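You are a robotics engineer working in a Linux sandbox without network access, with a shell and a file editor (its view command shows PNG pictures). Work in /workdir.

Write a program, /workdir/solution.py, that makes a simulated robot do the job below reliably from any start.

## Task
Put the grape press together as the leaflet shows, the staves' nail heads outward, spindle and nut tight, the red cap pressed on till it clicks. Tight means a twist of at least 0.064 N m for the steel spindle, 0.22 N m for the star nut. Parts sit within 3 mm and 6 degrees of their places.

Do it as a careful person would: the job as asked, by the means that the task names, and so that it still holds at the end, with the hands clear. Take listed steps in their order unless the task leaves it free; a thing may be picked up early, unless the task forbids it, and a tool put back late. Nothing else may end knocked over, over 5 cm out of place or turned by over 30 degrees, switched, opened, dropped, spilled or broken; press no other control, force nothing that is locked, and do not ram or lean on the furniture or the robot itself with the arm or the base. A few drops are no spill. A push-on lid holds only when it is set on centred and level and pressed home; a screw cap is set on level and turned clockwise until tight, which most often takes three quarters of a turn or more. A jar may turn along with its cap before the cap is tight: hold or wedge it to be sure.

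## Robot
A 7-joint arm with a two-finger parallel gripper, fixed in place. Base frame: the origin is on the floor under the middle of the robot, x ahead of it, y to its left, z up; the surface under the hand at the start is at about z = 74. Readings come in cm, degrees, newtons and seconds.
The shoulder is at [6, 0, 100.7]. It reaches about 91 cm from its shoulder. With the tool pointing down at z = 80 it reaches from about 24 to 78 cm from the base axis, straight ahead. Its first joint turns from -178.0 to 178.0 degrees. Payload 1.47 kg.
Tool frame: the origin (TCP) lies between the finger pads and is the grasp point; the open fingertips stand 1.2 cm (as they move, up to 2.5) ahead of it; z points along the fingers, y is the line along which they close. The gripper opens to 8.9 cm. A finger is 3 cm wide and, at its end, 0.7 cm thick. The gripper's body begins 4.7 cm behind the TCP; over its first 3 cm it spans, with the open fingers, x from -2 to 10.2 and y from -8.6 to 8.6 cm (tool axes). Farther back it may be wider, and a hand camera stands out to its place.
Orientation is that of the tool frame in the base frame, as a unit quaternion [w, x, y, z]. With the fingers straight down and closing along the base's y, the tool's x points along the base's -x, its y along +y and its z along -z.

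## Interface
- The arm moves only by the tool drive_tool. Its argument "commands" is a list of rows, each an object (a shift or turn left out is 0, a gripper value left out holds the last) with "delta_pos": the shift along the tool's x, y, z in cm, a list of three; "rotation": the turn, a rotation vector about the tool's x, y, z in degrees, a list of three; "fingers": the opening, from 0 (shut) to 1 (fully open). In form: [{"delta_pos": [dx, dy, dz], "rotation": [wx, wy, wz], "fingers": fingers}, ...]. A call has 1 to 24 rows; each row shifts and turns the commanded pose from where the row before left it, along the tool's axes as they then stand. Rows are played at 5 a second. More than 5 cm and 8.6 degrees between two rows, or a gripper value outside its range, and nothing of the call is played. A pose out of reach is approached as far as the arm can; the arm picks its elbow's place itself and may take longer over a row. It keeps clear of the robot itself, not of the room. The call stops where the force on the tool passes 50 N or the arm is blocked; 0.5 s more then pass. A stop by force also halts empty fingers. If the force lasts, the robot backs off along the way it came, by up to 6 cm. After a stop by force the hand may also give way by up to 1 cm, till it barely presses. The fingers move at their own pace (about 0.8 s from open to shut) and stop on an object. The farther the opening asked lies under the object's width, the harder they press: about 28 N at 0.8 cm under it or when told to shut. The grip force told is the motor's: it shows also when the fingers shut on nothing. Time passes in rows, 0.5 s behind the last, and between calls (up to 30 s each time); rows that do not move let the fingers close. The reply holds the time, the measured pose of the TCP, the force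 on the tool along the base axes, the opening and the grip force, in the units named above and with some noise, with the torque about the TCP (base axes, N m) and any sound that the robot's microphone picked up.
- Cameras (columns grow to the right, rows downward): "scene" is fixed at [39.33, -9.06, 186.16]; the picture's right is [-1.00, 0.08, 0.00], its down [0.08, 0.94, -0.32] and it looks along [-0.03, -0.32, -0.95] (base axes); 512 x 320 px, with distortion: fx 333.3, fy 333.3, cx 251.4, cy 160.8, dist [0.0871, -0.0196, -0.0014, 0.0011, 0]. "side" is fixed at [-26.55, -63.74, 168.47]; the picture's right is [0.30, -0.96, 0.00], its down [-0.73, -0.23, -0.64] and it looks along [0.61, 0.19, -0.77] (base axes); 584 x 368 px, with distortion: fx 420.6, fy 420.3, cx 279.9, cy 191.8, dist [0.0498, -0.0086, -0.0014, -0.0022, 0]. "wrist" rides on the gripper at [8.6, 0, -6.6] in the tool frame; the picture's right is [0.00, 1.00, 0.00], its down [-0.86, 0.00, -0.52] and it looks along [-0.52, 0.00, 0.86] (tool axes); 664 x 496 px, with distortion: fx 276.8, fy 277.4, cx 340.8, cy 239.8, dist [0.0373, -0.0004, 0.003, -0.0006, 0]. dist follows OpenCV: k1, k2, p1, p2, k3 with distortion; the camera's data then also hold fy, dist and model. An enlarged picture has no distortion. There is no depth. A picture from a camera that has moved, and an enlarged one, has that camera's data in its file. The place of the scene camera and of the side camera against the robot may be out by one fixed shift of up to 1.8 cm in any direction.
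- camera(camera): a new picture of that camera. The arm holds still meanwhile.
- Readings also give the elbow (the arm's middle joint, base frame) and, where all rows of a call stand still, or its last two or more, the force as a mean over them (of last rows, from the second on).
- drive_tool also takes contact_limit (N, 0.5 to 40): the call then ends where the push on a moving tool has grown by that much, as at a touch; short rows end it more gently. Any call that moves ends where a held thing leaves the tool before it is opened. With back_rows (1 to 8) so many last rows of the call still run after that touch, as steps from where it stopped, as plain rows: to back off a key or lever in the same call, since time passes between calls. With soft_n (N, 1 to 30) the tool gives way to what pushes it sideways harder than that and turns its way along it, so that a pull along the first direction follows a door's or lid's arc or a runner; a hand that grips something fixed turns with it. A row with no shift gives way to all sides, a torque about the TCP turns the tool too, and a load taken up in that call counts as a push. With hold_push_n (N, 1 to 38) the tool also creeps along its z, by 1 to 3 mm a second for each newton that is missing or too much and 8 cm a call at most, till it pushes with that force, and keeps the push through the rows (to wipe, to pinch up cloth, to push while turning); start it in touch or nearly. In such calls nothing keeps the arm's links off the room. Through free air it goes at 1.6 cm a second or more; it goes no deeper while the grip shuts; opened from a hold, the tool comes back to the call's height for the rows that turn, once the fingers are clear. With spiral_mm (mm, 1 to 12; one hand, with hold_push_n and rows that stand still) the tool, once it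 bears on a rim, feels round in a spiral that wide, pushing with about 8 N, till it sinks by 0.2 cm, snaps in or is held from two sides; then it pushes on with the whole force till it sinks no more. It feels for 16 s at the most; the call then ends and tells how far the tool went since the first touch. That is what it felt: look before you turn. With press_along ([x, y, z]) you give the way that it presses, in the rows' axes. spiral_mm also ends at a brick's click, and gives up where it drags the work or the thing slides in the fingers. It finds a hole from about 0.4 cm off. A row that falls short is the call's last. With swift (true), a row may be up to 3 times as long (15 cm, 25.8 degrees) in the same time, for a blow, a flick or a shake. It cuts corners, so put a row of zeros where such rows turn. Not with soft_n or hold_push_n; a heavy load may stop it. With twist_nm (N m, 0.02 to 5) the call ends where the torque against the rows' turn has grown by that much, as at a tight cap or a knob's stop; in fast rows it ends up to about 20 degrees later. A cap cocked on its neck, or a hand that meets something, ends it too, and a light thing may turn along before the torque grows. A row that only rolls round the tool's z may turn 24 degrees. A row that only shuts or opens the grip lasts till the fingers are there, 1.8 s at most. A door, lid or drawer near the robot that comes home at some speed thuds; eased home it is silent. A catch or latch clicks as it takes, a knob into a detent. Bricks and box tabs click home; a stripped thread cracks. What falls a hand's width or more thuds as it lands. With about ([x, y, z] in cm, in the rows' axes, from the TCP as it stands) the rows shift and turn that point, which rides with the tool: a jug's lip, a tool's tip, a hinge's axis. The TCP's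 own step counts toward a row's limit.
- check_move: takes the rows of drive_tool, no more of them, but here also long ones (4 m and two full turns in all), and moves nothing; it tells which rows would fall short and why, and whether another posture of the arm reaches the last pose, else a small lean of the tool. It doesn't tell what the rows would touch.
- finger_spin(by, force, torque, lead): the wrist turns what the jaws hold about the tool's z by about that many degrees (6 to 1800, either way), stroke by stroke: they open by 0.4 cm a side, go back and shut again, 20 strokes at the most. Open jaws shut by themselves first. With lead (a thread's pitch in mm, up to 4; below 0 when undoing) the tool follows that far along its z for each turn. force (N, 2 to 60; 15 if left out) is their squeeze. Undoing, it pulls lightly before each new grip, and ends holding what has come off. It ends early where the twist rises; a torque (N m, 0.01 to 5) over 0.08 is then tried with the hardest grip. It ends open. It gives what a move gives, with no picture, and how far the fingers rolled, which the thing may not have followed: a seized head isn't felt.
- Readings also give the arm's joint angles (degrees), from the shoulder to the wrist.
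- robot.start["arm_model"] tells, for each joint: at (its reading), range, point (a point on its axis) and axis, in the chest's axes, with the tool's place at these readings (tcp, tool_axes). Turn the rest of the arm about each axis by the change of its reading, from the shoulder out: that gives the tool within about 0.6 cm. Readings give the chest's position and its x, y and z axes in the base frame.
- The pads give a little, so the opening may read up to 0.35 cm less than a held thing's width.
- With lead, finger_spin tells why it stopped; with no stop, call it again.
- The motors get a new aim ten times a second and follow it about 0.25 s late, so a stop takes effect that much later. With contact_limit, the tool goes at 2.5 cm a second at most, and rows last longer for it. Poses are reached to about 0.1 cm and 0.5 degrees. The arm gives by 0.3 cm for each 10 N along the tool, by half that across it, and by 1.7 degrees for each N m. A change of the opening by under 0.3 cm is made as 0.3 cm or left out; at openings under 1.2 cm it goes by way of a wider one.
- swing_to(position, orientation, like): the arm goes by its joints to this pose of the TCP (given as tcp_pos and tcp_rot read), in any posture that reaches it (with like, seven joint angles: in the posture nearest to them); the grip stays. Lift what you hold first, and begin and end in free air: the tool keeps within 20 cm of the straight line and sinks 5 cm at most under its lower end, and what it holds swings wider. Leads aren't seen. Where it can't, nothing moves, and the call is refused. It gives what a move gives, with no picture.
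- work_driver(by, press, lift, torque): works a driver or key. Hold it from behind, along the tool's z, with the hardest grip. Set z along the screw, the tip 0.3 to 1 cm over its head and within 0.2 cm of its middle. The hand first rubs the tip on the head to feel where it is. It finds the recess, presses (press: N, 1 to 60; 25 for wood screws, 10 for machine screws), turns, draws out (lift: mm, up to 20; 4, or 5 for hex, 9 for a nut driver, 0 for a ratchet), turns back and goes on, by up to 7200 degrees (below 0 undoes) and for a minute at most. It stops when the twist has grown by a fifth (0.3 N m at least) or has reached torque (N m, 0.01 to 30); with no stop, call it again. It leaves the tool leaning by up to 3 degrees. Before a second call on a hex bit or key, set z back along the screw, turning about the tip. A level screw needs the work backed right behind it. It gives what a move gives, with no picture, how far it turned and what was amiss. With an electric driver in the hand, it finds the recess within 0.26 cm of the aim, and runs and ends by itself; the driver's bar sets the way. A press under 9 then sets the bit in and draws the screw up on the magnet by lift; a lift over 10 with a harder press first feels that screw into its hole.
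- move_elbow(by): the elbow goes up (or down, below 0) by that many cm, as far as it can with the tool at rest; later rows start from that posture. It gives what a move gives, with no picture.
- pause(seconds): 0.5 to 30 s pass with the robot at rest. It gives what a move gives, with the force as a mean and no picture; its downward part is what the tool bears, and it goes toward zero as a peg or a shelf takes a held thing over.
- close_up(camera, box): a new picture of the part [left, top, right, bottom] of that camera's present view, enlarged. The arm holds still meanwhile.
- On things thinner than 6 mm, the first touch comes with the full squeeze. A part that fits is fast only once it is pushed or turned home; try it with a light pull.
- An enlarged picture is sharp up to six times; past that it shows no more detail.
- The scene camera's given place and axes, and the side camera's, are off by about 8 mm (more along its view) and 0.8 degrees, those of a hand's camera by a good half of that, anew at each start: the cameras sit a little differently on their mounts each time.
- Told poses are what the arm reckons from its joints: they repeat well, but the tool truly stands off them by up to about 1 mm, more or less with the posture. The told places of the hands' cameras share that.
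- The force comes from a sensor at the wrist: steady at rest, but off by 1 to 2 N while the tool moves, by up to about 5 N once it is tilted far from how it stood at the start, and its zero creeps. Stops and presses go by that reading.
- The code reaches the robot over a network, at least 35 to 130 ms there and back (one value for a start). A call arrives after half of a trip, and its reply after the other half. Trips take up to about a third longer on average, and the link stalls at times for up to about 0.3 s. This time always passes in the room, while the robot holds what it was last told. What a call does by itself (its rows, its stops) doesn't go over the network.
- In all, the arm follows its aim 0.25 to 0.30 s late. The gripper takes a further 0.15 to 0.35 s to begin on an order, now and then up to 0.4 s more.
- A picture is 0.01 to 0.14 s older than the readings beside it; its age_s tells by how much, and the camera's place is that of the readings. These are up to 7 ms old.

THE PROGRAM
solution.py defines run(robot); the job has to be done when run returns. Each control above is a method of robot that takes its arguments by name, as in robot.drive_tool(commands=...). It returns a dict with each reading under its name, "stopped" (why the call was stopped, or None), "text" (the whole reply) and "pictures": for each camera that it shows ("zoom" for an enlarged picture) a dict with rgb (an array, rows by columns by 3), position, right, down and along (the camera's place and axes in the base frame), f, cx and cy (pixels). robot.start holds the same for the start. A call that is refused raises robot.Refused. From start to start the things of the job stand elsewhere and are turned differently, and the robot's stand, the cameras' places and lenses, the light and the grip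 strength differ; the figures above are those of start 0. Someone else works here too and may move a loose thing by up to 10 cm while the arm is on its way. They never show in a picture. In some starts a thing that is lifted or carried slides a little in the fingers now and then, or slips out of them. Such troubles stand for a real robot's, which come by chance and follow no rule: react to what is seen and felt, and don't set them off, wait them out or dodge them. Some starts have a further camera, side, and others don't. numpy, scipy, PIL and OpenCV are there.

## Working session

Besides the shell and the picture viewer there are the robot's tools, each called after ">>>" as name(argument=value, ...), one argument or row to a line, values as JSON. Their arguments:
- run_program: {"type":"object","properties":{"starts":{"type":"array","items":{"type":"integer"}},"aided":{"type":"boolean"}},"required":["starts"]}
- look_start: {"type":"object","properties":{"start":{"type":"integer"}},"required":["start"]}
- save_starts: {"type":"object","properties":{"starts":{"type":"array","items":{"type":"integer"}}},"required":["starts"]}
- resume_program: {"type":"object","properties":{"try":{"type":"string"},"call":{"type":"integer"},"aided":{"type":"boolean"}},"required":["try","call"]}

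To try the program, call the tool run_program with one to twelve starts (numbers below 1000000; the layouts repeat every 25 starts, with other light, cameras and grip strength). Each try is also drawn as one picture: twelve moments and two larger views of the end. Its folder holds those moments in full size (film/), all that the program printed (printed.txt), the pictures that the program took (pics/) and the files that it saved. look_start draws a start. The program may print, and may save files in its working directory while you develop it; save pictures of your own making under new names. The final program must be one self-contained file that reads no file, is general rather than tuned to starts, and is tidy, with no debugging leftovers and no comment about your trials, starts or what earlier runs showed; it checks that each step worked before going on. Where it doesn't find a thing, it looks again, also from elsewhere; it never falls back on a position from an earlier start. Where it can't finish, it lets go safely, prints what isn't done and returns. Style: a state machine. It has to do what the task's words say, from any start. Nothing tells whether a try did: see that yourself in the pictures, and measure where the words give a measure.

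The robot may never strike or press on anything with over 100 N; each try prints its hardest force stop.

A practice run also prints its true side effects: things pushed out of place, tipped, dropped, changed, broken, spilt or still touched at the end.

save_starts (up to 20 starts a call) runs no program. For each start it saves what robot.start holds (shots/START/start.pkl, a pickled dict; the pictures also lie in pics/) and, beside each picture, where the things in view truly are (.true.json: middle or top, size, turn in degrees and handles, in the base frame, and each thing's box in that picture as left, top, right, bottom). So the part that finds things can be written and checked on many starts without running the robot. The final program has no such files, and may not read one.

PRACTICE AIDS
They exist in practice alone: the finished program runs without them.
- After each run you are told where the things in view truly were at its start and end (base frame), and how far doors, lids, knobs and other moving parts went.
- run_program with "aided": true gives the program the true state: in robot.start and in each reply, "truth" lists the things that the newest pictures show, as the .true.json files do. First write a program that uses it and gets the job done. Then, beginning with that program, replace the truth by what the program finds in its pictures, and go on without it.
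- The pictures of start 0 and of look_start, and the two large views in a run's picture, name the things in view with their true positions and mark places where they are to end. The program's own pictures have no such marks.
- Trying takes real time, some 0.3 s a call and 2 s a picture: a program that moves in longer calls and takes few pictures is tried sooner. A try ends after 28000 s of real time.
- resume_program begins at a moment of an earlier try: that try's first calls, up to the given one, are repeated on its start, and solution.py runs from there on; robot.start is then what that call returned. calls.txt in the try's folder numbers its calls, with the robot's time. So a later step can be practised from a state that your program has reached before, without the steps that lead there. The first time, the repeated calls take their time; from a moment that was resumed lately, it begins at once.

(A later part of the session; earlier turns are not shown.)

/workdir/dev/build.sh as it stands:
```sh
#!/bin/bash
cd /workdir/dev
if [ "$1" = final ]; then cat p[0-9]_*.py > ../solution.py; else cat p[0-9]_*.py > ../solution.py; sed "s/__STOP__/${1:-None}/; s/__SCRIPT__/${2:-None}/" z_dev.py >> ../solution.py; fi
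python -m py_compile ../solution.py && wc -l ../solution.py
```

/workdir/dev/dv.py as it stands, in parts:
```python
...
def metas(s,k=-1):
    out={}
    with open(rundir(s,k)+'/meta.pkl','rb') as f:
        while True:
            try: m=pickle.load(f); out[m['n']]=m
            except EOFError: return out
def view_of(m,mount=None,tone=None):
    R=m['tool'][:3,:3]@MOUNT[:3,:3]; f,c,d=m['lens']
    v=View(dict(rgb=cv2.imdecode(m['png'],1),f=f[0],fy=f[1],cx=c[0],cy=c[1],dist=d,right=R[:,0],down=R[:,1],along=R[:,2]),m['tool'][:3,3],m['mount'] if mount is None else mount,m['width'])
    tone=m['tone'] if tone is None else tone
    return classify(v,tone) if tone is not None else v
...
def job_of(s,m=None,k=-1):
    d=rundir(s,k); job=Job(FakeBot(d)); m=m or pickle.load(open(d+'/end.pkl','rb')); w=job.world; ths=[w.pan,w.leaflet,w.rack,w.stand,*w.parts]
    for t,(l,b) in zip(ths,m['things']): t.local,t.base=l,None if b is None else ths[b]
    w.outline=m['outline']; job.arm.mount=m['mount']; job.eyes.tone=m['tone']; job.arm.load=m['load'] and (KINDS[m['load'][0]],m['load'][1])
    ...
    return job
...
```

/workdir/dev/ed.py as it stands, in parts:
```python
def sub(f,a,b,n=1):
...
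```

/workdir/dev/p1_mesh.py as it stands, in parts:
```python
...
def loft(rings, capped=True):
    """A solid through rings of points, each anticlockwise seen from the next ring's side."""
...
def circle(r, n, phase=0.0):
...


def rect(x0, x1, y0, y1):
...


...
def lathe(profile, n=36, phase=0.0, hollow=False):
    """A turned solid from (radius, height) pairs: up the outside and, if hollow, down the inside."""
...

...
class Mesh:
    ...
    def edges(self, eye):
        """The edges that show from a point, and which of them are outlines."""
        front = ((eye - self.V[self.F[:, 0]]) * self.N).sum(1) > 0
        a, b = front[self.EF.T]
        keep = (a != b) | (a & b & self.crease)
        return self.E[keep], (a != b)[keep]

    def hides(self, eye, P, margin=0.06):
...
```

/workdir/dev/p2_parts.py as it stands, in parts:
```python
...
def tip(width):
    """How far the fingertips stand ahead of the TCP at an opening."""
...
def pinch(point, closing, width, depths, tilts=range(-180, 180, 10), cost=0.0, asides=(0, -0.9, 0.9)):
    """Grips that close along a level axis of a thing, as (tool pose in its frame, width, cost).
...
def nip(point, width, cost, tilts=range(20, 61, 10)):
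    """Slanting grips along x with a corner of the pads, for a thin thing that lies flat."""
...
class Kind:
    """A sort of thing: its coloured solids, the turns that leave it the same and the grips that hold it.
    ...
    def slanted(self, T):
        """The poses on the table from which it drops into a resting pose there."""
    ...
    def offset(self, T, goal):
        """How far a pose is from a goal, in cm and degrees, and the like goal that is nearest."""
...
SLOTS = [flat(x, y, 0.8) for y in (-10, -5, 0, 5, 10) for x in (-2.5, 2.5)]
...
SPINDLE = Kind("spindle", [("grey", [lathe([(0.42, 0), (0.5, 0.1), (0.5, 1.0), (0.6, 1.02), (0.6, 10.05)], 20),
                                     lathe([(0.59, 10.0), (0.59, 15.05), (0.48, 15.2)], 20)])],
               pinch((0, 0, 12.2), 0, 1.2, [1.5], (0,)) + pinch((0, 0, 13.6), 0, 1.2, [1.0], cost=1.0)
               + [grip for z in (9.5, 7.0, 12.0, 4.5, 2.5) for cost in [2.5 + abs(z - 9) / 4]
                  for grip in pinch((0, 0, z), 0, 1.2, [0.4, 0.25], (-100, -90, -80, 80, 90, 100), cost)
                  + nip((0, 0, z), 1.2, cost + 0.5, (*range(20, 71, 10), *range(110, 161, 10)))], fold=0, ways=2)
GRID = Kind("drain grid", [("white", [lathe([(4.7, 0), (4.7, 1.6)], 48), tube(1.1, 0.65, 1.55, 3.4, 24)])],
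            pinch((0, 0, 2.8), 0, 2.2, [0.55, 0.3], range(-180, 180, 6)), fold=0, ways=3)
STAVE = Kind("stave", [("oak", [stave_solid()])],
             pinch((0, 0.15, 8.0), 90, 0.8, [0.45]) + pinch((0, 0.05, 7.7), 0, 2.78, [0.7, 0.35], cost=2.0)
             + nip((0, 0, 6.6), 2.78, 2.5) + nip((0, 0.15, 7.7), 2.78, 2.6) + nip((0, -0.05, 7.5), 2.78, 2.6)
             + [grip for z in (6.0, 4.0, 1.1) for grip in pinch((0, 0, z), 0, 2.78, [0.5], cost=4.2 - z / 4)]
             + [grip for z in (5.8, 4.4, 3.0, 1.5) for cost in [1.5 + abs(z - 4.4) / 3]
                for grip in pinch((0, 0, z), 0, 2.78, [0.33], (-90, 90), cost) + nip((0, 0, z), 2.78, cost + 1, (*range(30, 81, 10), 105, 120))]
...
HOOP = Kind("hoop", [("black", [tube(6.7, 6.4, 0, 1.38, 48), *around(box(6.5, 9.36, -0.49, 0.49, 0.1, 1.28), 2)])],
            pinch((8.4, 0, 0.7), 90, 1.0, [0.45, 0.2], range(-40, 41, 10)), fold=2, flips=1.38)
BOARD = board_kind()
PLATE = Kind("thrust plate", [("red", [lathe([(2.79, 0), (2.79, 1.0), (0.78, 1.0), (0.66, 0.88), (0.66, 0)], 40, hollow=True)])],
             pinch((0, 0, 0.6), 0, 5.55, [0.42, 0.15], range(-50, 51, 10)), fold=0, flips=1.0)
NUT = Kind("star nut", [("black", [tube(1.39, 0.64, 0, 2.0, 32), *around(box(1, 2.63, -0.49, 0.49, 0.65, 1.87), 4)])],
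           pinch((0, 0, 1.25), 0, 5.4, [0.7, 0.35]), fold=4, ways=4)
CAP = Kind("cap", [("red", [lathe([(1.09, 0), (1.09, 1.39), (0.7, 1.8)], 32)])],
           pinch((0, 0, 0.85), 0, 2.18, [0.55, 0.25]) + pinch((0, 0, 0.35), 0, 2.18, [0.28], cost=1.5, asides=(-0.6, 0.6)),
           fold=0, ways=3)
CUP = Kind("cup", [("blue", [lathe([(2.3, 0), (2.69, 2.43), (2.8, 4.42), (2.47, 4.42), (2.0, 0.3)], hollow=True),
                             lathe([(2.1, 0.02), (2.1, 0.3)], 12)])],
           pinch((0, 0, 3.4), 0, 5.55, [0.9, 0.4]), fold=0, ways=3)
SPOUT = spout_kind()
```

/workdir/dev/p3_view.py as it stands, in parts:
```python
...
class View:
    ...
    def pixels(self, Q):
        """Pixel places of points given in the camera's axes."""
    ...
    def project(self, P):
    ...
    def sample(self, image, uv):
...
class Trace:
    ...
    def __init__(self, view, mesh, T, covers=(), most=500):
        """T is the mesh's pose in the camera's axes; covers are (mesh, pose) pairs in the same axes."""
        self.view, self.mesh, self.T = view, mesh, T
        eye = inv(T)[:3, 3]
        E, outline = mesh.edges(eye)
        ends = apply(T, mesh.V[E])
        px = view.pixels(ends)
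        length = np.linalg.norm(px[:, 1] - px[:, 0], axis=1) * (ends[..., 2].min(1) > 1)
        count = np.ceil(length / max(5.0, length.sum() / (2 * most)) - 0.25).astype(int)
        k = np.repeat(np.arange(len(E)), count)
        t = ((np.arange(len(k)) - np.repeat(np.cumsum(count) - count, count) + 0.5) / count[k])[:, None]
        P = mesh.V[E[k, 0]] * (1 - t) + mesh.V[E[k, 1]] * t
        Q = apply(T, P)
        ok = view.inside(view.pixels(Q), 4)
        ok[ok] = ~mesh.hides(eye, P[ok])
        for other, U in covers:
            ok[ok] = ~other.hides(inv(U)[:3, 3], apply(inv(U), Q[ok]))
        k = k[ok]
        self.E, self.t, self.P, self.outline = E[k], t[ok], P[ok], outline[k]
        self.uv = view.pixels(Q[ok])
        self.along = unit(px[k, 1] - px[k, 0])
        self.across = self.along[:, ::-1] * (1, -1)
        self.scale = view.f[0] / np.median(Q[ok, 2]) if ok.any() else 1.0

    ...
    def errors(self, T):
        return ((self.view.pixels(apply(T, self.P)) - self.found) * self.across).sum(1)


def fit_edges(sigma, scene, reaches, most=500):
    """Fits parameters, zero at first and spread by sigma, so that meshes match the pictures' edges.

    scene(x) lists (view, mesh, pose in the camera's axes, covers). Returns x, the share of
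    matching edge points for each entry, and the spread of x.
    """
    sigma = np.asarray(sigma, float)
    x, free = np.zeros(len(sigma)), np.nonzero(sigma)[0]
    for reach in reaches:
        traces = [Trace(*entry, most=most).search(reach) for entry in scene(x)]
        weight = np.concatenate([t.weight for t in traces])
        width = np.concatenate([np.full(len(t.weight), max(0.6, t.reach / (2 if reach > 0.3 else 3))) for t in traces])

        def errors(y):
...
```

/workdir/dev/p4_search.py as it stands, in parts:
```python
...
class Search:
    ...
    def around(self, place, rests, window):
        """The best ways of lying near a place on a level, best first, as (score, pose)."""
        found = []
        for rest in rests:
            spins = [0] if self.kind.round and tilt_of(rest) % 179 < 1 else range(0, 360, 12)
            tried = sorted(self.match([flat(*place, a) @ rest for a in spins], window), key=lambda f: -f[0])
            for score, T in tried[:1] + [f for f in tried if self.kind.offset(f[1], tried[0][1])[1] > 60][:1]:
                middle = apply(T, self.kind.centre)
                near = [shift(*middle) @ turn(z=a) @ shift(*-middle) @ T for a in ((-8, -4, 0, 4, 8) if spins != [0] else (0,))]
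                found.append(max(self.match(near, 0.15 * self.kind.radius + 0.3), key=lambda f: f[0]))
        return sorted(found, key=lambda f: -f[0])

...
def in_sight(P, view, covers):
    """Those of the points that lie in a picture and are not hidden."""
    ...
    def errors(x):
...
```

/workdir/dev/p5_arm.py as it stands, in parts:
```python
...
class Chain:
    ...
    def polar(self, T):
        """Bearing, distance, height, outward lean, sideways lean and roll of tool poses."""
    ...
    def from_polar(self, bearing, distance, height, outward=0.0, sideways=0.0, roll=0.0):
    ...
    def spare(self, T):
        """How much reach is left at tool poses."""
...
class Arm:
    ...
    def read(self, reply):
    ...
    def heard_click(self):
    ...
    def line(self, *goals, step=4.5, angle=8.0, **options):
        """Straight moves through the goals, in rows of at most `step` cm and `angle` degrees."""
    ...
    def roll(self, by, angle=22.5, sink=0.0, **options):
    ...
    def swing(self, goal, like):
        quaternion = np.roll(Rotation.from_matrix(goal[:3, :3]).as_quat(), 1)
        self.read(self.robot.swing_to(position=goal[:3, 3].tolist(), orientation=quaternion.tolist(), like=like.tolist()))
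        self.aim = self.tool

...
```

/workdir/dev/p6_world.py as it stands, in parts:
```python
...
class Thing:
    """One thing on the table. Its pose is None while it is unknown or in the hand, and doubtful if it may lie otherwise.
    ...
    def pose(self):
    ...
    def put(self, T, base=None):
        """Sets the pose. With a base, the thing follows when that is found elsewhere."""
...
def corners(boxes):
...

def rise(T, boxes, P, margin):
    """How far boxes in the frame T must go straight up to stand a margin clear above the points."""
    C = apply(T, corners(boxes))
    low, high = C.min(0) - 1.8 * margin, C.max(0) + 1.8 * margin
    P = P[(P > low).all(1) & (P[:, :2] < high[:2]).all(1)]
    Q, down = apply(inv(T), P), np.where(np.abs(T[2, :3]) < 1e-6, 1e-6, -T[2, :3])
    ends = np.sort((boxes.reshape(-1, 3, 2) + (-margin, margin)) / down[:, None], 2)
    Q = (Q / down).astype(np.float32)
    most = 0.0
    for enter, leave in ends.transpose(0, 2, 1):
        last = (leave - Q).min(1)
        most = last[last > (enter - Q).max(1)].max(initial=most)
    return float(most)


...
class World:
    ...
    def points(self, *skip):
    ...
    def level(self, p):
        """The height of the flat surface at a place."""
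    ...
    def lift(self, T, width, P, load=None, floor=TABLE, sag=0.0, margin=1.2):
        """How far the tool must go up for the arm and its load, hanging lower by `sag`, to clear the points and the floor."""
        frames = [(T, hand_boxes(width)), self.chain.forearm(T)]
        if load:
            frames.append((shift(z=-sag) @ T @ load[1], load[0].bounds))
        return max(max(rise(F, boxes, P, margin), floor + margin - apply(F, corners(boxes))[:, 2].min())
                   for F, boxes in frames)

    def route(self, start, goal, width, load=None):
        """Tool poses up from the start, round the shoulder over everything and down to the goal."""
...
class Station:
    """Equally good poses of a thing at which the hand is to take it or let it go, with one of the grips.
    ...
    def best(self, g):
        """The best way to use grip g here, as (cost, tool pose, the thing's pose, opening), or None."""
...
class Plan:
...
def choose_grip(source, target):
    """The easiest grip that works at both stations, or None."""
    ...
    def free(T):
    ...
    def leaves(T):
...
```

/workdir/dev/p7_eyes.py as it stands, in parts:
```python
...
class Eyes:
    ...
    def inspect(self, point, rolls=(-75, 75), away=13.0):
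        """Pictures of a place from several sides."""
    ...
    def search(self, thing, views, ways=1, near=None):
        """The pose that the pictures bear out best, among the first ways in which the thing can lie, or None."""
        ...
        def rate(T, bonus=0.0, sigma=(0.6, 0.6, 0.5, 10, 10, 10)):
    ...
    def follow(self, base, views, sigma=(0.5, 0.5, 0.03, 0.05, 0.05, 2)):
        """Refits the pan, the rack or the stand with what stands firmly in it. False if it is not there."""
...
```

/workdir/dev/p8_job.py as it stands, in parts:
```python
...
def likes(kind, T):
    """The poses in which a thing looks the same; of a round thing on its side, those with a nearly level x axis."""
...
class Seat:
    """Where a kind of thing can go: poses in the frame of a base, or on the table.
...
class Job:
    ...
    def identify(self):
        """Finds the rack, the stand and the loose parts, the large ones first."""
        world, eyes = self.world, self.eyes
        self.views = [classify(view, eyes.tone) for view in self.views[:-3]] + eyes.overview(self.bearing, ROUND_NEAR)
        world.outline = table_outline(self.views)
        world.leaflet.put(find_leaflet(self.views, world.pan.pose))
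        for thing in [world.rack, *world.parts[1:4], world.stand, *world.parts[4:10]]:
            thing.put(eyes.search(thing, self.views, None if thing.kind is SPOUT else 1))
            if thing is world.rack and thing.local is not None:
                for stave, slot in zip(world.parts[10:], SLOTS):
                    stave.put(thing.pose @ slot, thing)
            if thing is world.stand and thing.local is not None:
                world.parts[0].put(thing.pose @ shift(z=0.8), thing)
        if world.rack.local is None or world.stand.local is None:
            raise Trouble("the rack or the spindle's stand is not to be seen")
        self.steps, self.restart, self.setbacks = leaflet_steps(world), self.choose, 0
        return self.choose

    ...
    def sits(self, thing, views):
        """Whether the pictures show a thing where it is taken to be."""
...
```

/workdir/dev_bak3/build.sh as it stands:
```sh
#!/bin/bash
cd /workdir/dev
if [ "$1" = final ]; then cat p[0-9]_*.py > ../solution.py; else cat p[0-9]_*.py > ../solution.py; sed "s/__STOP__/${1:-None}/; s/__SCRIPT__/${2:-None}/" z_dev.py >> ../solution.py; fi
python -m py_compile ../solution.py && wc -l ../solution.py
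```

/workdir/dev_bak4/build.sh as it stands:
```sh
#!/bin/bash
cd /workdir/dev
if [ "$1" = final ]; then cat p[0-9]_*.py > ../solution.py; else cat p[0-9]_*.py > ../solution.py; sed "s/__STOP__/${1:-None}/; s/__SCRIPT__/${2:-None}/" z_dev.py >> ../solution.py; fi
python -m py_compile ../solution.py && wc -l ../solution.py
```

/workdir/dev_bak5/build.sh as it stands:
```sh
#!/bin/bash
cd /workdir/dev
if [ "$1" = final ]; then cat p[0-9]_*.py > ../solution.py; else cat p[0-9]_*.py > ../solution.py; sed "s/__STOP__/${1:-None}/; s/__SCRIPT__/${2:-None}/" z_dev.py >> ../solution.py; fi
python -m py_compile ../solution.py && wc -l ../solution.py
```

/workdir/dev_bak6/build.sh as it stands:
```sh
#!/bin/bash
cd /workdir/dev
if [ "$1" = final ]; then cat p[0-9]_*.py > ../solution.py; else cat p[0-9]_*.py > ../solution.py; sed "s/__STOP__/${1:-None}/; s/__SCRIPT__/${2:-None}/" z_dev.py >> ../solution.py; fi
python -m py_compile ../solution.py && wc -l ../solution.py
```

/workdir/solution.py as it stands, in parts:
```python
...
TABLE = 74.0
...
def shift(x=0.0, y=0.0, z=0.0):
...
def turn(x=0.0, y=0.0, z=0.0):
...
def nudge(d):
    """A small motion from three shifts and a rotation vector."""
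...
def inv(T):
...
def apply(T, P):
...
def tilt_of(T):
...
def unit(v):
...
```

```bash
cd /workdir/dev; awk 'length>120{print FILENAME":"FNR":"$0}' p[0-9]_*.py; grep -n "spread\|\.outline\b" p3_view.py p4_search.py; grep -n "fit_edges" p[0-9]_*.py
```

```text
p2_parts.py:169:             + pinch((1.8, 0, 0.5), 0, 5.6, [0.6, 0.25, -0.1], cost=1.5) + pinch((0.3, 0, 0.75), 90, 2.5, [0.6], cost=1.0)
p2_parts.py:180:    loft([level(rect(x, x + 8, 15.5 * u - 0.5, 22 - 5 * u), 27.5 * u) for u in np.linspace(0, 1, 5)]) for x in range(-24, 24, 8)])])
p2_parts.py:194:                for grip in pinch((0, 0, z), 0, 2.78, [0.33], (-90, 90), cost) + nip((0, 0, z), 2.78, cost + 1, (*range(30, 81, 10), 105, 120))]
p2_parts.py:200:PLATE = Kind("thrust plate", [("red", [lathe([(2.79, 0), (2.79, 1.0), (0.78, 1.0), (0.66, 0.88), (0.66, 0)], 40, hollow=True)])],
p2_parts.py:205:           pinch((0, 0, 0.85), 0, 2.18, [0.55, 0.25]) + pinch((0, 0, 0.35), 0, 2.18, [0.28], cost=1.5, asides=(-0.6, 0.6)),
p3_view.py:148:    shares = [float(((np.abs(t.errors(entry[2])) < max(1.2, 0.04 * t.scale)) & (t.weight > 0)).sum() / max(len(t.P), 25))
p4_search.py:168:                near = [shift(*middle) @ turn(z=a) @ shift(*-middle) @ T for a in ((-8, -4, 0, 4, 8) if spins != [0] else (0,))]
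p4_search.py:179:        """A block of cells about a place: near 1 where all pictures show the thing's colour, -1 under the ground points."""
p4_search.py:269:                head, wood = (view.sample(view.soft, view.project(p + circle(r, 8) @ T[:3, (0, 2)].T)[None])[0] for r in (0.1, 0.5))
p4_search.py:278:        ends = [in_sight(apply(T, [(0, 0, z) for z in np.arange(low, low + 3.5, 0.25)]), view, covers) for low in (1.5, 10.5)]
p5_arm.py:127:        self.tool = shift(z=-self.excess) @ pose(reply["tcp_pos"], Rotation.from_quat(np.roll(reply["tcp_rot"], -1)).as_matrix())
p5_arm.py:129:        self.twist, self.width, self.joints = reply["moment"][2], reply["gripper_width"], np.array(reply["joint angles"])
p5_arm.py:191:        """Takes up the usual posture again, high over the table, where shoulder and wrist are straight and turn freely."""
p5_arm.py:205:        self.read(self.robot.swing_to(position=goal[:3, 3].tolist(), orientation=quaternion.tolist(), like=like.tolist()))
p6_world.py:4:    """One thing on the table. Its pose is None while it is unknown or in the hand, and doubtful if it may lie otherwise.
p6_world.py:80:        self.parts = [Thing(kind) for kind in (SPINDLE, GRID, BOARD, BOARD, HOOP, CUP, PLATE, NUT, CAP, SPOUT, *[STAVE] * 10)]
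p6_world.py:125:        """How far the tool must go up for the arm and its load, hanging lower by `sag`, to clear the points and the floor."""
p6_world.py:147:            Q[:, 2] += [self.lift(chain.from_polar(*q), width, P, load, TABLE + 7 * (far and 0.2 < u < 0.8), 1.6 * (far and u < 0.9))
p6_world.py:152:            way = np.r_[0, np.cumsum(np.maximum(np.linalg.norm(steps[:, :3], axis=1), np.linalg.norm(steps[:, [0, 3, 4, 5]], axis=1)))]
p6_world.py:221:        self.points[self.points[:, 2] < TABLE + 2.1, 2] -= 0.16  # the fingers may come as near to a board as to the table
p6_world.py:231:        lowest = np.array([(T[:, 2, :3] @ hands[width].T).min(1) + T[:, 2, 3] for T, (_, width, _) in zip(self.tools, grips)])
p6_world.py:235:        self.bounds[(lowest < TABLE + 0.1) | (np.maximum(np.abs(rolls), last_joint) > 165) | (np.abs(sideways) > 55) | (outward < -50) | cramped
p6_world.py:254:            for opening, extra in ((min(width + 1.6, 8.8), 0.0), (min(width + 0.8, 8.8), 0.2), (min(width + 2.6, 8.8), 0.5)):
p6_world.py:258:                if best and cost + extra > best[0] or not fits[attitude] or apply(T, corners(boxes))[:, 2].min() < TABLE + 0.1:
p6_world.py:262:                if above > self.drop + 0.01 or rise(F, forearm, self.points, 0.5) or apply(F, corners(forearm))[:, 2].min() < TABLE:
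p6_world.py:306:    for outward, sideways, roll in product((0, 20, -20, 40, -40, 58), (0, 20, -20, 40, -40, 54, -54), range(-135, 136, 45)):
p6_world.py:310:        found += [(inv(thing.pose) @ shift(*p - lowest) @ T, 0.0, np.linalg.norm((p - thing.middle)[:2]) / 2) for p in tops]
p6_world.py:315:    """Straight shifts that nothing hinders and that have not been tried, those that bring a thing farthest into the open first."""
p6_world.py:332:                crowded = (needed - np.linalg.norm(((outline + way)[:, None] - tops)[..., :2], axis=2)).max(1).clip(0).mean()
p6_world.py:356:        if leaves(shift(*way) @ T) and all(free(shift(*u * way) @ T) for u in np.linspace(1, 0, int(np.linalg.norm(way)), False)):
p7_eyes.py:112:            rated += [rate(shift(*aside) @ resting, 0.06, (0.6, 0.6, 0.03, 0.2, 0.2, 10)) for aside in [(0, 0), *circle(0.35, 4)]]
p7_eyes.py:159:                merit = other - 0.12 - 0.1 * np.linalg.norm((inv(pads) @ U @ inv(start) @ pads)[:3, 3]) - 0.002 * abs(swing)
p8_job.py:48:        return np.hypot(x, y) < 0.3 and -self.travel - 0.5 < z < 0.3 and (tilt_of(thing.pose) if self.travel else angle) < 5
p8_job.py:138:        floor = arm.chain.from_polar(bearing, distance - np.clip(distance - 68, 0, 2.5), TABLE + 7.0 + tip(0), 0, 0, -90)
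p8_job.py:198:        """Orders like parts: one that is lost or lies on the press, then those that gave least trouble, strays first."""
p8_job.py:210:        thing.put(shift(z=min(thing.pose[2, 3] - goal[2, 3], 0) * bool(seat.travel)) @ seat.frame @ self.place, seat.base)
p8_job.py:290:            others = any(other.kind is thing.kind and other is not thing and other not in self.done and not other.failures
p8_job.py:323:                links = [(cost + link.cost, link) for cost, goal in goals[:4] for link in [choose_grip(stops[stop], goal)] if link]
p8_job.py:326:                    linked.append((cost, Station(world, thing, likes(kind, link.source) + kind.slanted(link.source), kind.grips)))
p8_job.py:358:            arm.line(start, shift(*way) @ start, step=0.35, contact_limit=15, hold_push_n=push, press_along=(-start[2, :3]).tolist())
p8_job.py:409:        self.origin = Seat(thing.kind, thing.base, [inv(thing.base.pose) @ plan.source if thing.base else plan.source], 1.25)
p8_job.py:485:        """The load bears on something: feels for the hole with a stubby thing, or looks again and tries a little aside."""
p8_job.py:507:        arm.follow([centre] + [shift(*circle(r, 1, 30 * k)[0]) @ centre for k, r in enumerate(np.linspace(0.22, 0.08, 84))] + [centre])
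p8_job.py:639:        while not arm.heard_click() and arm.force[2] < 45 and arm.aim[2, 3] > top[2, 3] - 5.5 and arm.tool[2, 3] > top[2, 3] - 0.8:
p8_job.py:689:            if np.linalg.norm((thing.middle - thing.hint)[:2]) < 9 and self.sits(thing, self.eyes.inspect(thing.middle)):
p8_job.py:697:        doubtful = [thing for thing in self.done if thing.kind in (STAVE, HOOP, CAP, CUP, SPOUT) and not self.sits(thing, views)]
p3_view.py:84:        self.E, self.t, self.P, self.outline = E[k], t[ok], P[ok], outline[k]
p3_view.py:123:    """Fits parameters, zero at first and spread by sigma, so that meshes match the pictures' edges.
p3_view.py:126:    matching edge points for each entry, and the spread of x.
p3_view.py:146:    spread = np.zeros(len(x))
p3_view.py:147:    spread[free] = np.sqrt(np.diag(np.linalg.inv(H)))
p3_view.py:150:    return x, shares, spread
p3_view.py:122:def fit_edges(sigma, scene, reaches, most=500):
p4_search.py:244:    x, shares, _ = fit_edges(sigma, lambda y: [(view, mesh, eye @ frame @ nudge(y) @ local, hidden)
```

```bash
cd /workdir/dev; cat > e27.py <<'E'
from ed import sub
F='p1_mesh.py'
sub(F,'''        """The edges that show from a point, and which of them are outlines."""''','''        """The outlines and creases that show from a point."""''')
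sub(F,'''        keep = (a != b) | (a & b & self.crease)
        return self.E[keep], (a != b)[keep]
''','''        return self.E[(a != b) | (a & b & self.crease)]
''')
F='p2_parts.py'
sub(F,'''             + pinch((1.8, 0, 0.5), 0, 5.6, [0.6, 0.25, -0.1], cost=1.5) + pinch((0.3, 0, 0.75), 90, 2.5, [0.6], cost=1.0)
''','''             + pinch((1.8, 0, 0.5), 0, 5.6, [0.6, 0.25, -0.1], cost=1.5)
             + pinch((0.3, 0, 0.75), 90, 2.5, [0.6], cost=1.0)
''')
sub(F,'''    loft([level(rect(x, x + 8, 15.5 * u - 0.5, 22 - 5 * u), 27.5 * u) for u in np.linspace(0, 1, 5)]) for x in range(-24, 24, 8)])])
''','''    loft([level(rect(x, x + 8, 15.5 * u - 0.5, 22 - 5 * u), 27.5 * u) for u in np.linspace(0, 1, 5)])
    for x in range(-24, 24, 8)])])
''')
sub(F,'''                for grip in pinch((0, 0, z), 0, 2.78, [0.33], (-90, 90), cost) + nip((0, 0, z), 2.78, cost + 1, (*range(30, 81, 10), 105, 120))]
''','''                for grip in pinch((0, 0, z), 0, 2.78, [0.33], (-90, 90), cost)
                + nip((0, 0, z), 2.78, cost + 1, (*range(30, 81, 10), 105, 120))]
''')
sub(F,'''PLATE = Kind("thrust plate", [("red", [lathe([(2.79, 0), (2.79, 1.0), (0.78, 1.0), (0.66, 0.88), (0.66, 0)], 40, hollow=True)])],
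''','''PLATE = Kind("thrust plate",
             [("red", [lathe([(2.79, 0), (2.79, 1.0), (0.78, 1.0), (0.66, 0.88), (0.66, 0)], 40, hollow=True)])],
''')
sub(F,'''           pinch((0, 0, 0.85), 0, 2.18, [0.55, 0.25]) + pinch((0, 0, 0.35), 0, 2.18, [0.28], cost=1.5, asides=(-0.6, 0.6)),
           fold=0, ways=3)
''','''           pinch((0, 0, 0.85), 0, 2.18, [0.55, 0.25])
           + pinch((0, 0, 0.35), 0, 2.18, [0.28], cost=1.5, asides=(-0.6, 0.6)), fold=0, ways=3)
''')
F='p3_view.py'
sub(F,'''        E, outline = mesh.edges(eye)
''','''        E = mesh.edges(eye)
''')
sub(F,'''        k = k[ok]
        self.E, self.t, self.P, self.outline = E[k], t[ok], P[ok], outline[k]
        self.uv = view.pixels(Q[ok])
        self.along = unit(px[k, 1] - px[k, 0])
''','''        self.P, self.uv = P[ok], view.pixels(Q[ok])
        self.along = unit(px[k[ok], 1] - px[k[ok], 0])
''')
sub(F,'''        return ((self.view.pixels(apply(T, self.P)) - self.found) * self.across).sum(1)
''','''        return ((self.view.pixels(apply(T, self.P)) - self.found) * self.across).sum(1)

    def share(self, T):
        """The share of the points that lie on an edge of the picture when the mesh has this pose."""
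        matching = (np.abs(self.errors(T)) < max(1.2, 0.04 * self.scale)) & (self.weight > 0)
        return float(matching.sum() / max(len(self.P), 25))
''')
sub(F,'''    scene(x) lists (view, mesh, pose in the camera's axes, covers). Returns x, the share of
    matching edge points for each entry, and the spread of x.
''','''    scene(x) lists (view, mesh, pose in the camera's axes, covers). Returns x and the share of
    matching edge points for each entry.
''')
sub(F,'''    spread = np.zeros(len(x))
    spread[free] = np.sqrt(np.diag(np.linalg.inv(H)))
    shares = [float(((np.abs(t.errors(entry[2])) < max(1.2, 0.04 * t.scale)) & (t.weight > 0)).sum() / max(len(t.P), 25))
              for t, entry in zip(traces, scene(x))]
    return x, shares, spread
''','''    return x, [t.share(entry[2]) for t, entry in zip(traces, scene(x))]
''')
F='p4_search.py'
sub(F,'''    x, shares, _ = fit_edges(sigma, lambda y: [(view, mesh, eye @ frame @ nudge(y) @ local, hidden)
                                               for view, eye, hidden in zip(views, eyes, hiding)], reaches)
''','''    x, shares = fit_edges(sigma, lambda y: [(view, mesh, eye @ frame @ nudge(y) @ local, hidden)
                                            for view, eye, hidden in zip(views, eyes, hiding)], reaches)
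''')
sub(F,'''            for score, T in tried[:1] + [f for f in tried if self.kind.offset(f[1], tried[0][1])[1] > 60][:1]:
                middle = apply(T, self.kind.centre)
                near = [shift(*middle) @ turn(z=a) @ shift(*-middle) @ T for a in ((-8, -4, 0, 4, 8) if spins != [0] else (0,))]
''','''            for _, T in tried[:1] + [f for f in tried if self.kind.offset(f[1], tried[0][1])[1] > 60][:1]:
                middle, angles = apply(T, self.kind.centre), (-8, -4, 0, 4, 8) if len(spins) > 1 else (0,)
                near = [shift(*middle) @ turn(z=a) @ shift(*-middle) @ T for a in angles]
''')
sub(F,'''        """A block of cells about a place: near 1 where all pictures show the thing's colour, -1 under the ground points."""''',
'''        """A block of cells about a place: near 1 where all pictures show the thing's colour, -1 under the ground."""''')
sub(F,'''                head, wood = (view.sample(view.soft, view.project(p + circle(r, 8) @ T[:3, (0, 2)].T)[None])[0] for r in (0.1, 0.5))
''','''                head, wood = (view.sample(view.soft, view.project(p + circle(r, 8) @ T[:3, (0, 2)].T)[None])[0]
                              for r in (0.1, 0.5))
''')
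sub(F,'''        ends = [in_sight(apply(T, [(0, 0, z) for z in np.arange(low, low + 3.5, 0.25)]), view, covers) for low in (1.5, 10.5)]
''','''        ends = [in_sight(apply(T, [(0, 0, z) for z in np.arange(low, low + 3.5, 0.25)]), view, covers)
                for low in (1.5, 10.5)]
''')
F='p5_arm.py'
sub(F,'''        self.tool = shift(z=-self.excess) @ pose(reply["tcp_pos"], Rotation.from_quat(np.roll(reply["tcp_rot"], -1)).as_matrix())
''','''        axes = Rotation.from_quat(np.roll(reply["tcp_rot"], -1)).as_matrix()
        self.tool = shift(z=-self.excess) @ pose(reply["tcp_pos"], axes)
''')
sub(F,'''        self.twist, self.width, self.joints = reply["moment"][2], reply["gripper_width"], np.array(reply["joint angles"])
''','''        self.twist, self.width = reply["moment"][2], reply["gripper_width"]
        self.joints = np.array(reply["joint angles"])
''')
sub(F,'''        """Takes up the usual posture again, high over the table, where shoulder and wrist are straight and turn freely."""''',
'''        """Takes up the usual posture again, high over the table, where shoulder and wrist turn freely."""''')
sub(F,'''        quaternion = np.roll(Rotation.from_matrix(goal[:3, :3]).as_quat(), 1)
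        self.read(self.robot.swing_to(position=goal[:3, 3].tolist(), orientation=quaternion.tolist(), like=like.tolist()))
''','''        quaternion = np.roll(Rotation.from_matrix(goal[:3, :3]).as_quat(), 1).tolist()
        self.read(self.robot.swing_to(position=goal[:3, 3].tolist(), orientation=quaternion, like=like.tolist()))
''')
F='p6_world.py'
sub(F,'''    """One thing on the table. Its pose is None while it is unknown or in the hand, and doubtful if it may lie otherwise.
''','''    """One thing on the table. Its pose is None while it is unknown or in the hand, doubtful if it may lie otherwise.
''')
sub(F,'''        self.parts = [Thing(kind) for kind in (SPINDLE, GRID, BOARD, BOARD, HOOP, CUP, PLATE, NUT, CAP, SPOUT, *[STAVE] * 10)]
''','''        self.spindle, self.staves = Thing(SPINDLE), [Thing(STAVE) for _ in SLOTS]
        self.large = [Thing(kind) for kind in (GRID, BOARD, BOARD)]
        self.small = [Thing(kind) for kind in (HOOP, CUP, PLATE, NUT, CAP, SPOUT)]
        self.parts = [self.spindle, *self.large, *self.small, *self.staves]
''')
sub(F,'''        """How far the tool must go up for the arm and its load, hanging lower by `sag`, to clear the points and the floor."""''',
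'''        """How far the tool must go up for the arm and its load, lower by `sag`, to clear the points and the floor."""''')
sub(F,'''            Q[:, 2] += [self.lift(chain.from_polar(*q), width, P, load, TABLE + 7 * (far and 0.2 < u < 0.8), 1.6 * (far and u < 0.9))
                        for q, u in zip(Q, t)]
''','''            floors, sags = TABLE + 7 * far * ((t > 0.2) & (t < 0.8)), 1.6 * far * (t < 0.9)
            Q[:, 2] += [self.lift(chain.from_polar(*q), width, P, load, *room) for q, *room in zip(Q, floors, sags)]
''')
sub(F,'''            way = np.r_[0, np.cumsum(np.maximum(np.linalg.norm(steps[:, :3], axis=1), np.linalg.norm(steps[:, [0, 3, 4, 5]], axis=1)))]
''','''            rows = np.maximum(np.linalg.norm(steps[:, :3], axis=1), np.linalg.norm(steps[:, [0, 3, 4, 5]], axis=1))
            way = np.r_[0, np.cumsum(rows)]
''')
sub(F,'''        self.points[self.points[:, 2] < TABLE + 2.1, 2] -= 0.16  # the fingers may come as near to a board as to the table
''','''        self.points[self.points[:, 2] < TABLE + 2.1, 2] -= 0.16  # fingers may come as near to a board as to the table
''')
sub(F,'''        lowest = np.array([(T[:, 2, :3] @ hands[width].T).min(1) + T[:, 2, 3] for T, (_, width, _) in zip(self.tools, grips)])
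''','''        lowest = np.array([(T[:, 2, :3] @ hands[width].T).min(1) + T[:, 2, 3]
                           for T, (_, width, _) in zip(self.tools, grips)])
''')
sub(F,'''        self.bounds[(lowest < TABLE + 0.1) | (np.maximum(np.abs(rolls), last_joint) > 165) | (np.abs(sideways) > 55) | (outward < -50) | cramped
                    | (self.tools[..., 2, 2] > -np.cos(np.radians(lean))) | (slant > 0.65)
                    | (world.chain.spare(self.tools) < 0.3)] = np.inf
''','''        leaning = (np.abs(sideways) > 55) | (outward < -50) | (self.tools[..., 2, 2] > -np.cos(np.radians(lean)))
        beyond = (np.maximum(np.abs(rolls), last_joint) > 165) | (world.chain.spare(self.tools) < 0.3)
        self.bounds[(lowest < TABLE + 0.1) | (slant > 0.65) | cramped | leaning | beyond] = np.inf
''')
sub(F,'''            for opening, extra in ((min(width + 1.6, 8.8), 0.0), (min(width + 0.8, 8.8), 0.2), (min(width + 2.6, 8.8), 0.5)):
''','''            for opening, extra in zip(np.minimum(width + np.array([1.6, 0.8, 2.6]), 8.8), (0.0, 0.2, 0.5)):
''')
sub(F,'''                if best and cost + extra > best[0] or not fits[attitude] or apply(T, corners(boxes))[:, 2].min() < TABLE + 0.1:
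''','''                if best and cost + extra > best[0] or not fits[attitude] or bottom(T, boxes) < TABLE + 0.1:
''')
sub(F,'''                if above > self.drop + 0.01 or rise(F, forearm, self.points, 0.5) or apply(F, corners(forearm))[:, 2].min() < TABLE:
''','''                if above > self.drop + 0.01 or rise(F, forearm, self.points, 0.5) or bottom(F, forearm) < TABLE:
''')
sub(F,'''        return max(max(rise(F, boxes, P, margin), floor + margin - apply(F, corners(boxes))[:, 2].min())
                   for F, boxes in frames)
''','''        return max(max(rise(F, boxes, P, margin), floor + margin - bottom(F, boxes)) for F, boxes in frames)
''')
sub(F,'''def rise(T, boxes, P, margin):
''','''def bottom(T, boxes):
    """The height of the lowest corner of boxes in the frame T."""
    return apply(T, corners(boxes))[:, 2].min()


def rise(T, boxes, P, margin):
''')
sub(F,'''    for outward, sideways, roll in product((0, 20, -20, 40, -40, 58), (0, 20, -20, 40, -40, 54, -54), range(-135, 136, 45)):
        T = world.chain.from_polar(bearing, 50, 0, outward, sideways, roll)
''','''    for attitude in product((0, 20, -20, 40, -40, 58), (0, 20, -20, 40, -40, 54, -54), range(-135, 136, 45)):
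        T = world.chain.from_polar(bearing, 50, 0, *attitude)
''')
sub(F,'''        found += [(inv(thing.pose) @ shift(*p - lowest) @ T, 0.0, np.linalg.norm((p - thing.middle)[:2]) / 2) for p in tops]
''','''        found += [(inv(thing.pose) @ shift(*p - lowest) @ T, 0.0, np.linalg.norm((p - thing.middle)[:2]) / 2)
                  for p in tops]
''')
sub(F,'''    """Straight shifts that nothing hinders and that have not been tried, those that bring a thing farthest into the open first."""''',
'''    """Untried straight shifts that nothing hinders, first those that bring a thing farthest into the open."""''')
sub(F,'''                crowded = (needed - np.linalg.norm(((outline + way)[:, None] - tops)[..., :2], axis=2)).max(1).clip(0).mean()
''','''                gaps = np.linalg.norm(((outline + way)[:, None] - tops)[..., :2], axis=2)
                crowded = (needed - gaps).max(1).clip(0).mean()
''')
sub(F,'''        if leaves(shift(*way) @ T) and all(free(shift(*u * way) @ T) for u in np.linspace(1, 0, int(np.linalg.norm(way)), False)):
''','''        along = np.linspace(1, 0, int(np.linalg.norm(way)), False)
        if leaves(shift(*way) @ T) and all(free(shift(*u * way) @ T) for u in along):
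''')
F='p7_eyes.py'
sub(F,'''            rated += [rate(shift(*aside) @ resting, 0.06, (0.6, 0.6, 0.03, 0.2, 0.2, 10)) for aside in [(0, 0), *circle(0.35, 4)]]
''','''            rated += [rate(shift(*aside) @ resting, 0.06, (0.6, 0.6, 0.03, 0.2, 0.2, 10))
                      for aside in [(0, 0), *circle(0.35, 4)]]
''')
sub(F,'''                merit = other - 0.12 - 0.1 * np.linalg.norm((inv(pads) @ U @ inv(start) @ pads)[:3, 3]) - 0.002 * abs(swing)
''','''                slid = np.linalg.norm((inv(pads) @ U @ inv(start) @ pads)[:3, 3])
                merit = other - 0.12 - 0.1 * slid - 0.002 * abs(swing)
''')
F='p8_job.py'
sub(F,'''        return np.hypot(x, y) < 0.3 and -self.travel - 0.5 < z < 0.3 and (tilt_of(thing.pose) if self.travel else angle) < 5
''','''        askew = tilt_of(thing.pose) if self.travel else angle
        return np.hypot(x, y) < 0.3 and -self.travel - 0.5 < z < 0.3 and askew < 5
''')
sub(F,'''        floor = arm.chain.from_polar(bearing, distance - np.clip(distance - 68, 0, 2.5), TABLE + 7.0 + tip(0), 0, 0, -90)
''','''        nearer = np.clip(distance - 68, 0, 2.5)
        floor = arm.chain.from_polar(bearing, distance - nearer, TABLE + 7.0 + tip(0), 0, 0, -90)
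''')
sub(F,'''        for thing in [world.rack, *world.parts[1:4], world.stand, *world.parts[4:10]]:
''','''        for thing in [world.rack, *world.large, world.stand, *world.small]:
''')
sub(F,'''zip(world.parts[10:], SLOTS)''','''zip(world.staves, SLOTS)''')
sub(F,'''                world.parts[0].put(''','''                world.spindle.put(''')
sub(F,'''        """Orders like parts: one that is lost or lies on the press, then those that gave least trouble, strays first."""''',
'''        """Orders like parts: one that is lost or lies on the press, then those with least trouble, strays first."""''')
sub(F,'''        thing.put(shift(z=min(thing.pose[2, 3] - goal[2, 3], 0) * bool(seat.travel)) @ seat.frame @ self.place, seat.base)
''','''        sunk = max(goal[2, 3] - thing.pose[2, 3], 0) if seat.travel else 0.0
        thing.put(shift(z=-sunk) @ seat.frame @ self.place, seat.base)
''')
sub(F,'''            others = any(other.kind is thing.kind and other is not thing and other not in self.done and not other.failures
                         for other in world.parts)
''','''            others = any(other.kind is thing.kind and not other.failures
                         for other in world.parts if other not in (thing, *self.done))
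''')
sub(F,'''                links = [(cost + link.cost, link) for cost, goal in goals[:4] for link in [choose_grip(stops[stop], goal)] if link]
''','''                links = [(cost + link.cost, link) for cost, goal in goals[:4]
                         for link in [choose_grip(stops[stop], goal)] if link]
''')
sub(F,'''                    linked.append((cost, Station(world, thing, likes(kind, link.source) + kind.slanted(link.source), kind.grips)))
''','''                    poses = likes(kind, link.source) + kind.slanted(link.source)
                    linked.append((cost, Station(world, thing, poses, kind.grips)))
''')
sub(F,'''            arm.line(start, shift(*way) @ start, step=0.35, contact_limit=15, hold_push_n=push, press_along=(-start[2, :3]).tolist())
''','''            arm.line(start, shift(*way) @ start, step=0.35, contact_limit=15,
                     hold_push_n=push, press_along=(-start[2, :3]).tolist())
''')
sub(F,'''        self.origin = Seat(thing.kind, thing.base, [inv(thing.base.pose) @ plan.source if thing.base else plan.source], 1.25)
''','''        source = inv(thing.base.pose) @ plan.source if thing.base else plan.source
        self.origin = Seat(thing.kind, thing.base, [source], 1.25)
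''')
sub(F,'''        """The load bears on something: feels for the hole with a stubby thing, or looks again and tries a little aside."""''',
'''        """The load bears on something: feels for the hole with a stubby thing, or looks again and tries aside."""''')
sub(F,'''        arm.follow([centre] + [shift(*circle(r, 1, 30 * k)[0]) @ centre for k, r in enumerate(np.linspace(0.22, 0.08, 84))] + [centre])
''','''        spiral = [shift(*circle(r, 1, 30 * k)[0]) @ centre for k, r in enumerate(np.linspace(0.22, 0.08, 84))]
        arm.follow([centre, *spiral, centre])
''')
sub(F,'''        while not arm.heard_click() and arm.force[2] < 45 and arm.aim[2, 3] > top[2, 3] - 5.5 and arm.tool[2, 3] > top[2, 3] - 0.8:
''','''        while (not arm.heard_click() and arm.force[2] < 45
               and arm.aim[2, 3] > top[2, 3] - 5.5 and arm.tool[2, 3] > top[2, 3] - 0.8):
''')
sub(F,'''            if np.linalg.norm((thing.middle - thing.hint)[:2]) < 9 and self.sits(thing, self.eyes.inspect(thing.middle)):
''','''            below = np.linalg.norm((thing.middle - thing.hint)[:2]) < 9
            if below and self.sits(thing, self.eyes.inspect(thing.middle)):
''')
sub(F,'''        doubtful = [thing for thing in self.done if thing.kind in (STAVE, HOOP, CAP, CUP, SPOUT) and not self.sits(thing, views)]
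''','''        doubtful = [thing for thing in self.done
                    if thing.kind in (STAVE, HOOP, CAP, CUP, SPOUT) and not self.sits(thing, views)]
''')
E
python e27.py && ./build.sh final && awk 'length>120{print FILENAME":"FNR}' p[0-9]_*.py; python - <<'E'
import re
s=open('/workdir/solution.py').read()
print([s[:m.start()].count('\n') for m in re.finditer(r'\n\n\n\n',s)], [s[:m.start()].count('\n') for m in re.finditer(r'[^\n]\n\n?(# -----|def |class )',s) if not s[:m.start()+1].split('\n')[-1].startswith('# ---')])
E
grep -n "#" ../solution.py | grep -v "# ----" ; grep -n "print(" ../solution.py
```

```text
2348 ../solution.py
[] []
864:STRAIGHT_WRIST = 23  # from this outward lean on, a sideways lean would swing the wrist round
1308:        self.points[self.points[:, 2] < TABLE + 2.1, 2] -= 0.16  # fingers may come as near to a board as to the table
2273:        print(f"Trouble in '{state.__name__}': {trouble}")
2344:        print("Not done: " + ", ".join(missing) if missing else "The press is put together.")
```

```bash
cd /workdir/dev; (timeout 560 python t28.py 0 1 2 > ../tmp/dryA2.txt 2>&1 &) ; timeout 560 python t28.py 9 10 11 > ../tmp/dryB2.txt 2>&1; sleep 25; cat ../tmp/dryA2.txt ../tmp/dryB2.txt | cut -c1-330; cat > t49.py <<'E'
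from dv import *
r='033_start186'; job=job_of(r); w=job.world; c=w.chain
T=c.from_polar(45,37.8,84.6,40,0,-44)
R=w.route(T,c.from_polar(job.bearing,45,TABLE+36),8.9); print(np.array([np.r_[c.polar(U),c.spare(U)] for U in R]).round(1))
M=metas(r); m=M[90]; job=job_of(r,m); th=job.world.parts[8]; print(job.eyes.search(th,[view_of(M[n],m['mount'],m['tone']) for n in (1,2,3,7,8)],None)[:3,3])
E
python t49.py
```

```text
0 63.1 spin grid(w2.2 36,-1|36,-3)[10s] stav stav(w0.8 5,9|5,-9) stav(w0.8 -4,-9|6,8) 5st stav(w0.8 3,9|-6,8) stav(w0.8 12,28|2,30) hoop boar(w4.0 9,5|10,-1) boar>20(w4.0 30,0|8,6) boar>20 boar(w4.0 20,1|0,0) plat nut cap cup spou>22(w2.5 35,-13|37,4) spou(w2.5 -23,-2|0,0) 35
1 69.5 hoop>0 plat>0 nut>0 SLIDE 8.8 spin grid(w2.2 36,3|36,-4) 5st stav stav stav(w0.8 2,10|7,7) stav>0(w2.8 20,-2|20,1)[10s] stav stav>rack(w2.8 20,-3|20,-2)[8s] stav hoop boar boar>0(w1.4 38,13|-10,39) boar plat nut cap cup spou>22(w2.5 7,-2|-1,-7)[12s] spou(w2.5 3,23|0,0) 49
2 62.7 spin grid(w2.2 36,-6|36,5)[10s] stav stav(w0.8 4,9|4,-9) stav(w0.8 -3,-9|7,7) stav(w0.8 4,9|8,-6) 5st stav hoop boar boar>0(w1.4 19,-7|20,-2) boar plat nut cap cup spou>0(w5.6 29,5|20,0) spou 40
9 59.4 spin grid(w2.2 19,-31|36,4)[15s] 5st stav stav stav(w0.8 6,8|8,6) stav(w0.8 10,17|-8,18) stav(w0.8 22,33|10,39) hoop boar boar(w4.0 3,10|-10,2) plat nut cap cup spou(w2.5 -16,-17|0,0) 28
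10 67.6 hoop>0 cap>0 SLIDE 6.7 spin grid(w2.2 36,-1|36,-6)[11s] 5st stav stav(w0.8 5,9|-9,4) stav(w0.8 5,9|7,7) stav(w0.8 13,27|-15,26) stav(w0.8 19,35|7,39) hoop boar boar plat nut cap cup spou(w2.5 8,-21|0,0) 27
11 60.3 spin grid(w2.2 36,-4|35,-6)[10s] 5st stav stav stav stav(w2.8 30,-2|26,-15) stav>0(w2.8 10,-1|9,5)[8s] stav hoop boar boar(w4.0 27,-13|29,6) plat nut cap cup(w5.5 10,-1|8,-6) spou(w2.5 11,-3|0,0) 44
[[ 43.2  38.5  87.9  36.2   0.  -39.9  -2. ]
 [ 41.1  39.3  90.8  31.7   0.  -34.9   1.1]
 [ 38.9  40.1  93.7  27.2   0.  -29.9   4.9]
 [ 36.8  40.9  96.6  22.6   0.  -24.9   9. ]
 [ 34.7  41.7  99.4  18.1  -0.  -19.9  13.4]
 [ 32.5  42.6 102.3  13.6   0.  -14.9  17.8]
 [ 30.4  43.4 105.2   9.1   0.  -10.   22.2]
 [ 28.3  44.2 108.1   4.5   0.   -5.   17.8]
 [ 26.1  45.  110.    0.    0.    0.   14. ]]
[59.409 -8.714 73.989]
```

```bash
cd /workdir/dev; ./build.sh final; tail -8 ../solution.py; cp -r /workdir/dev /workdir/dev_bak7; cp ../solution.py /workdir/tmp/final_v1.py
```

```text
2348 ../solution.py
    def report(self):
        missing = [seat.kind.name for seat in self.steps[len(self.done):]] if self.steps else ["all of it"]
        missing += [f"{thing.kind.name} (not seen in its place at the end)" for thing in self.amiss]
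        print("Not done: " + ", ".join(missing) if missing else "The press is put together.")


def run(robot):
    Job(robot).run()
```

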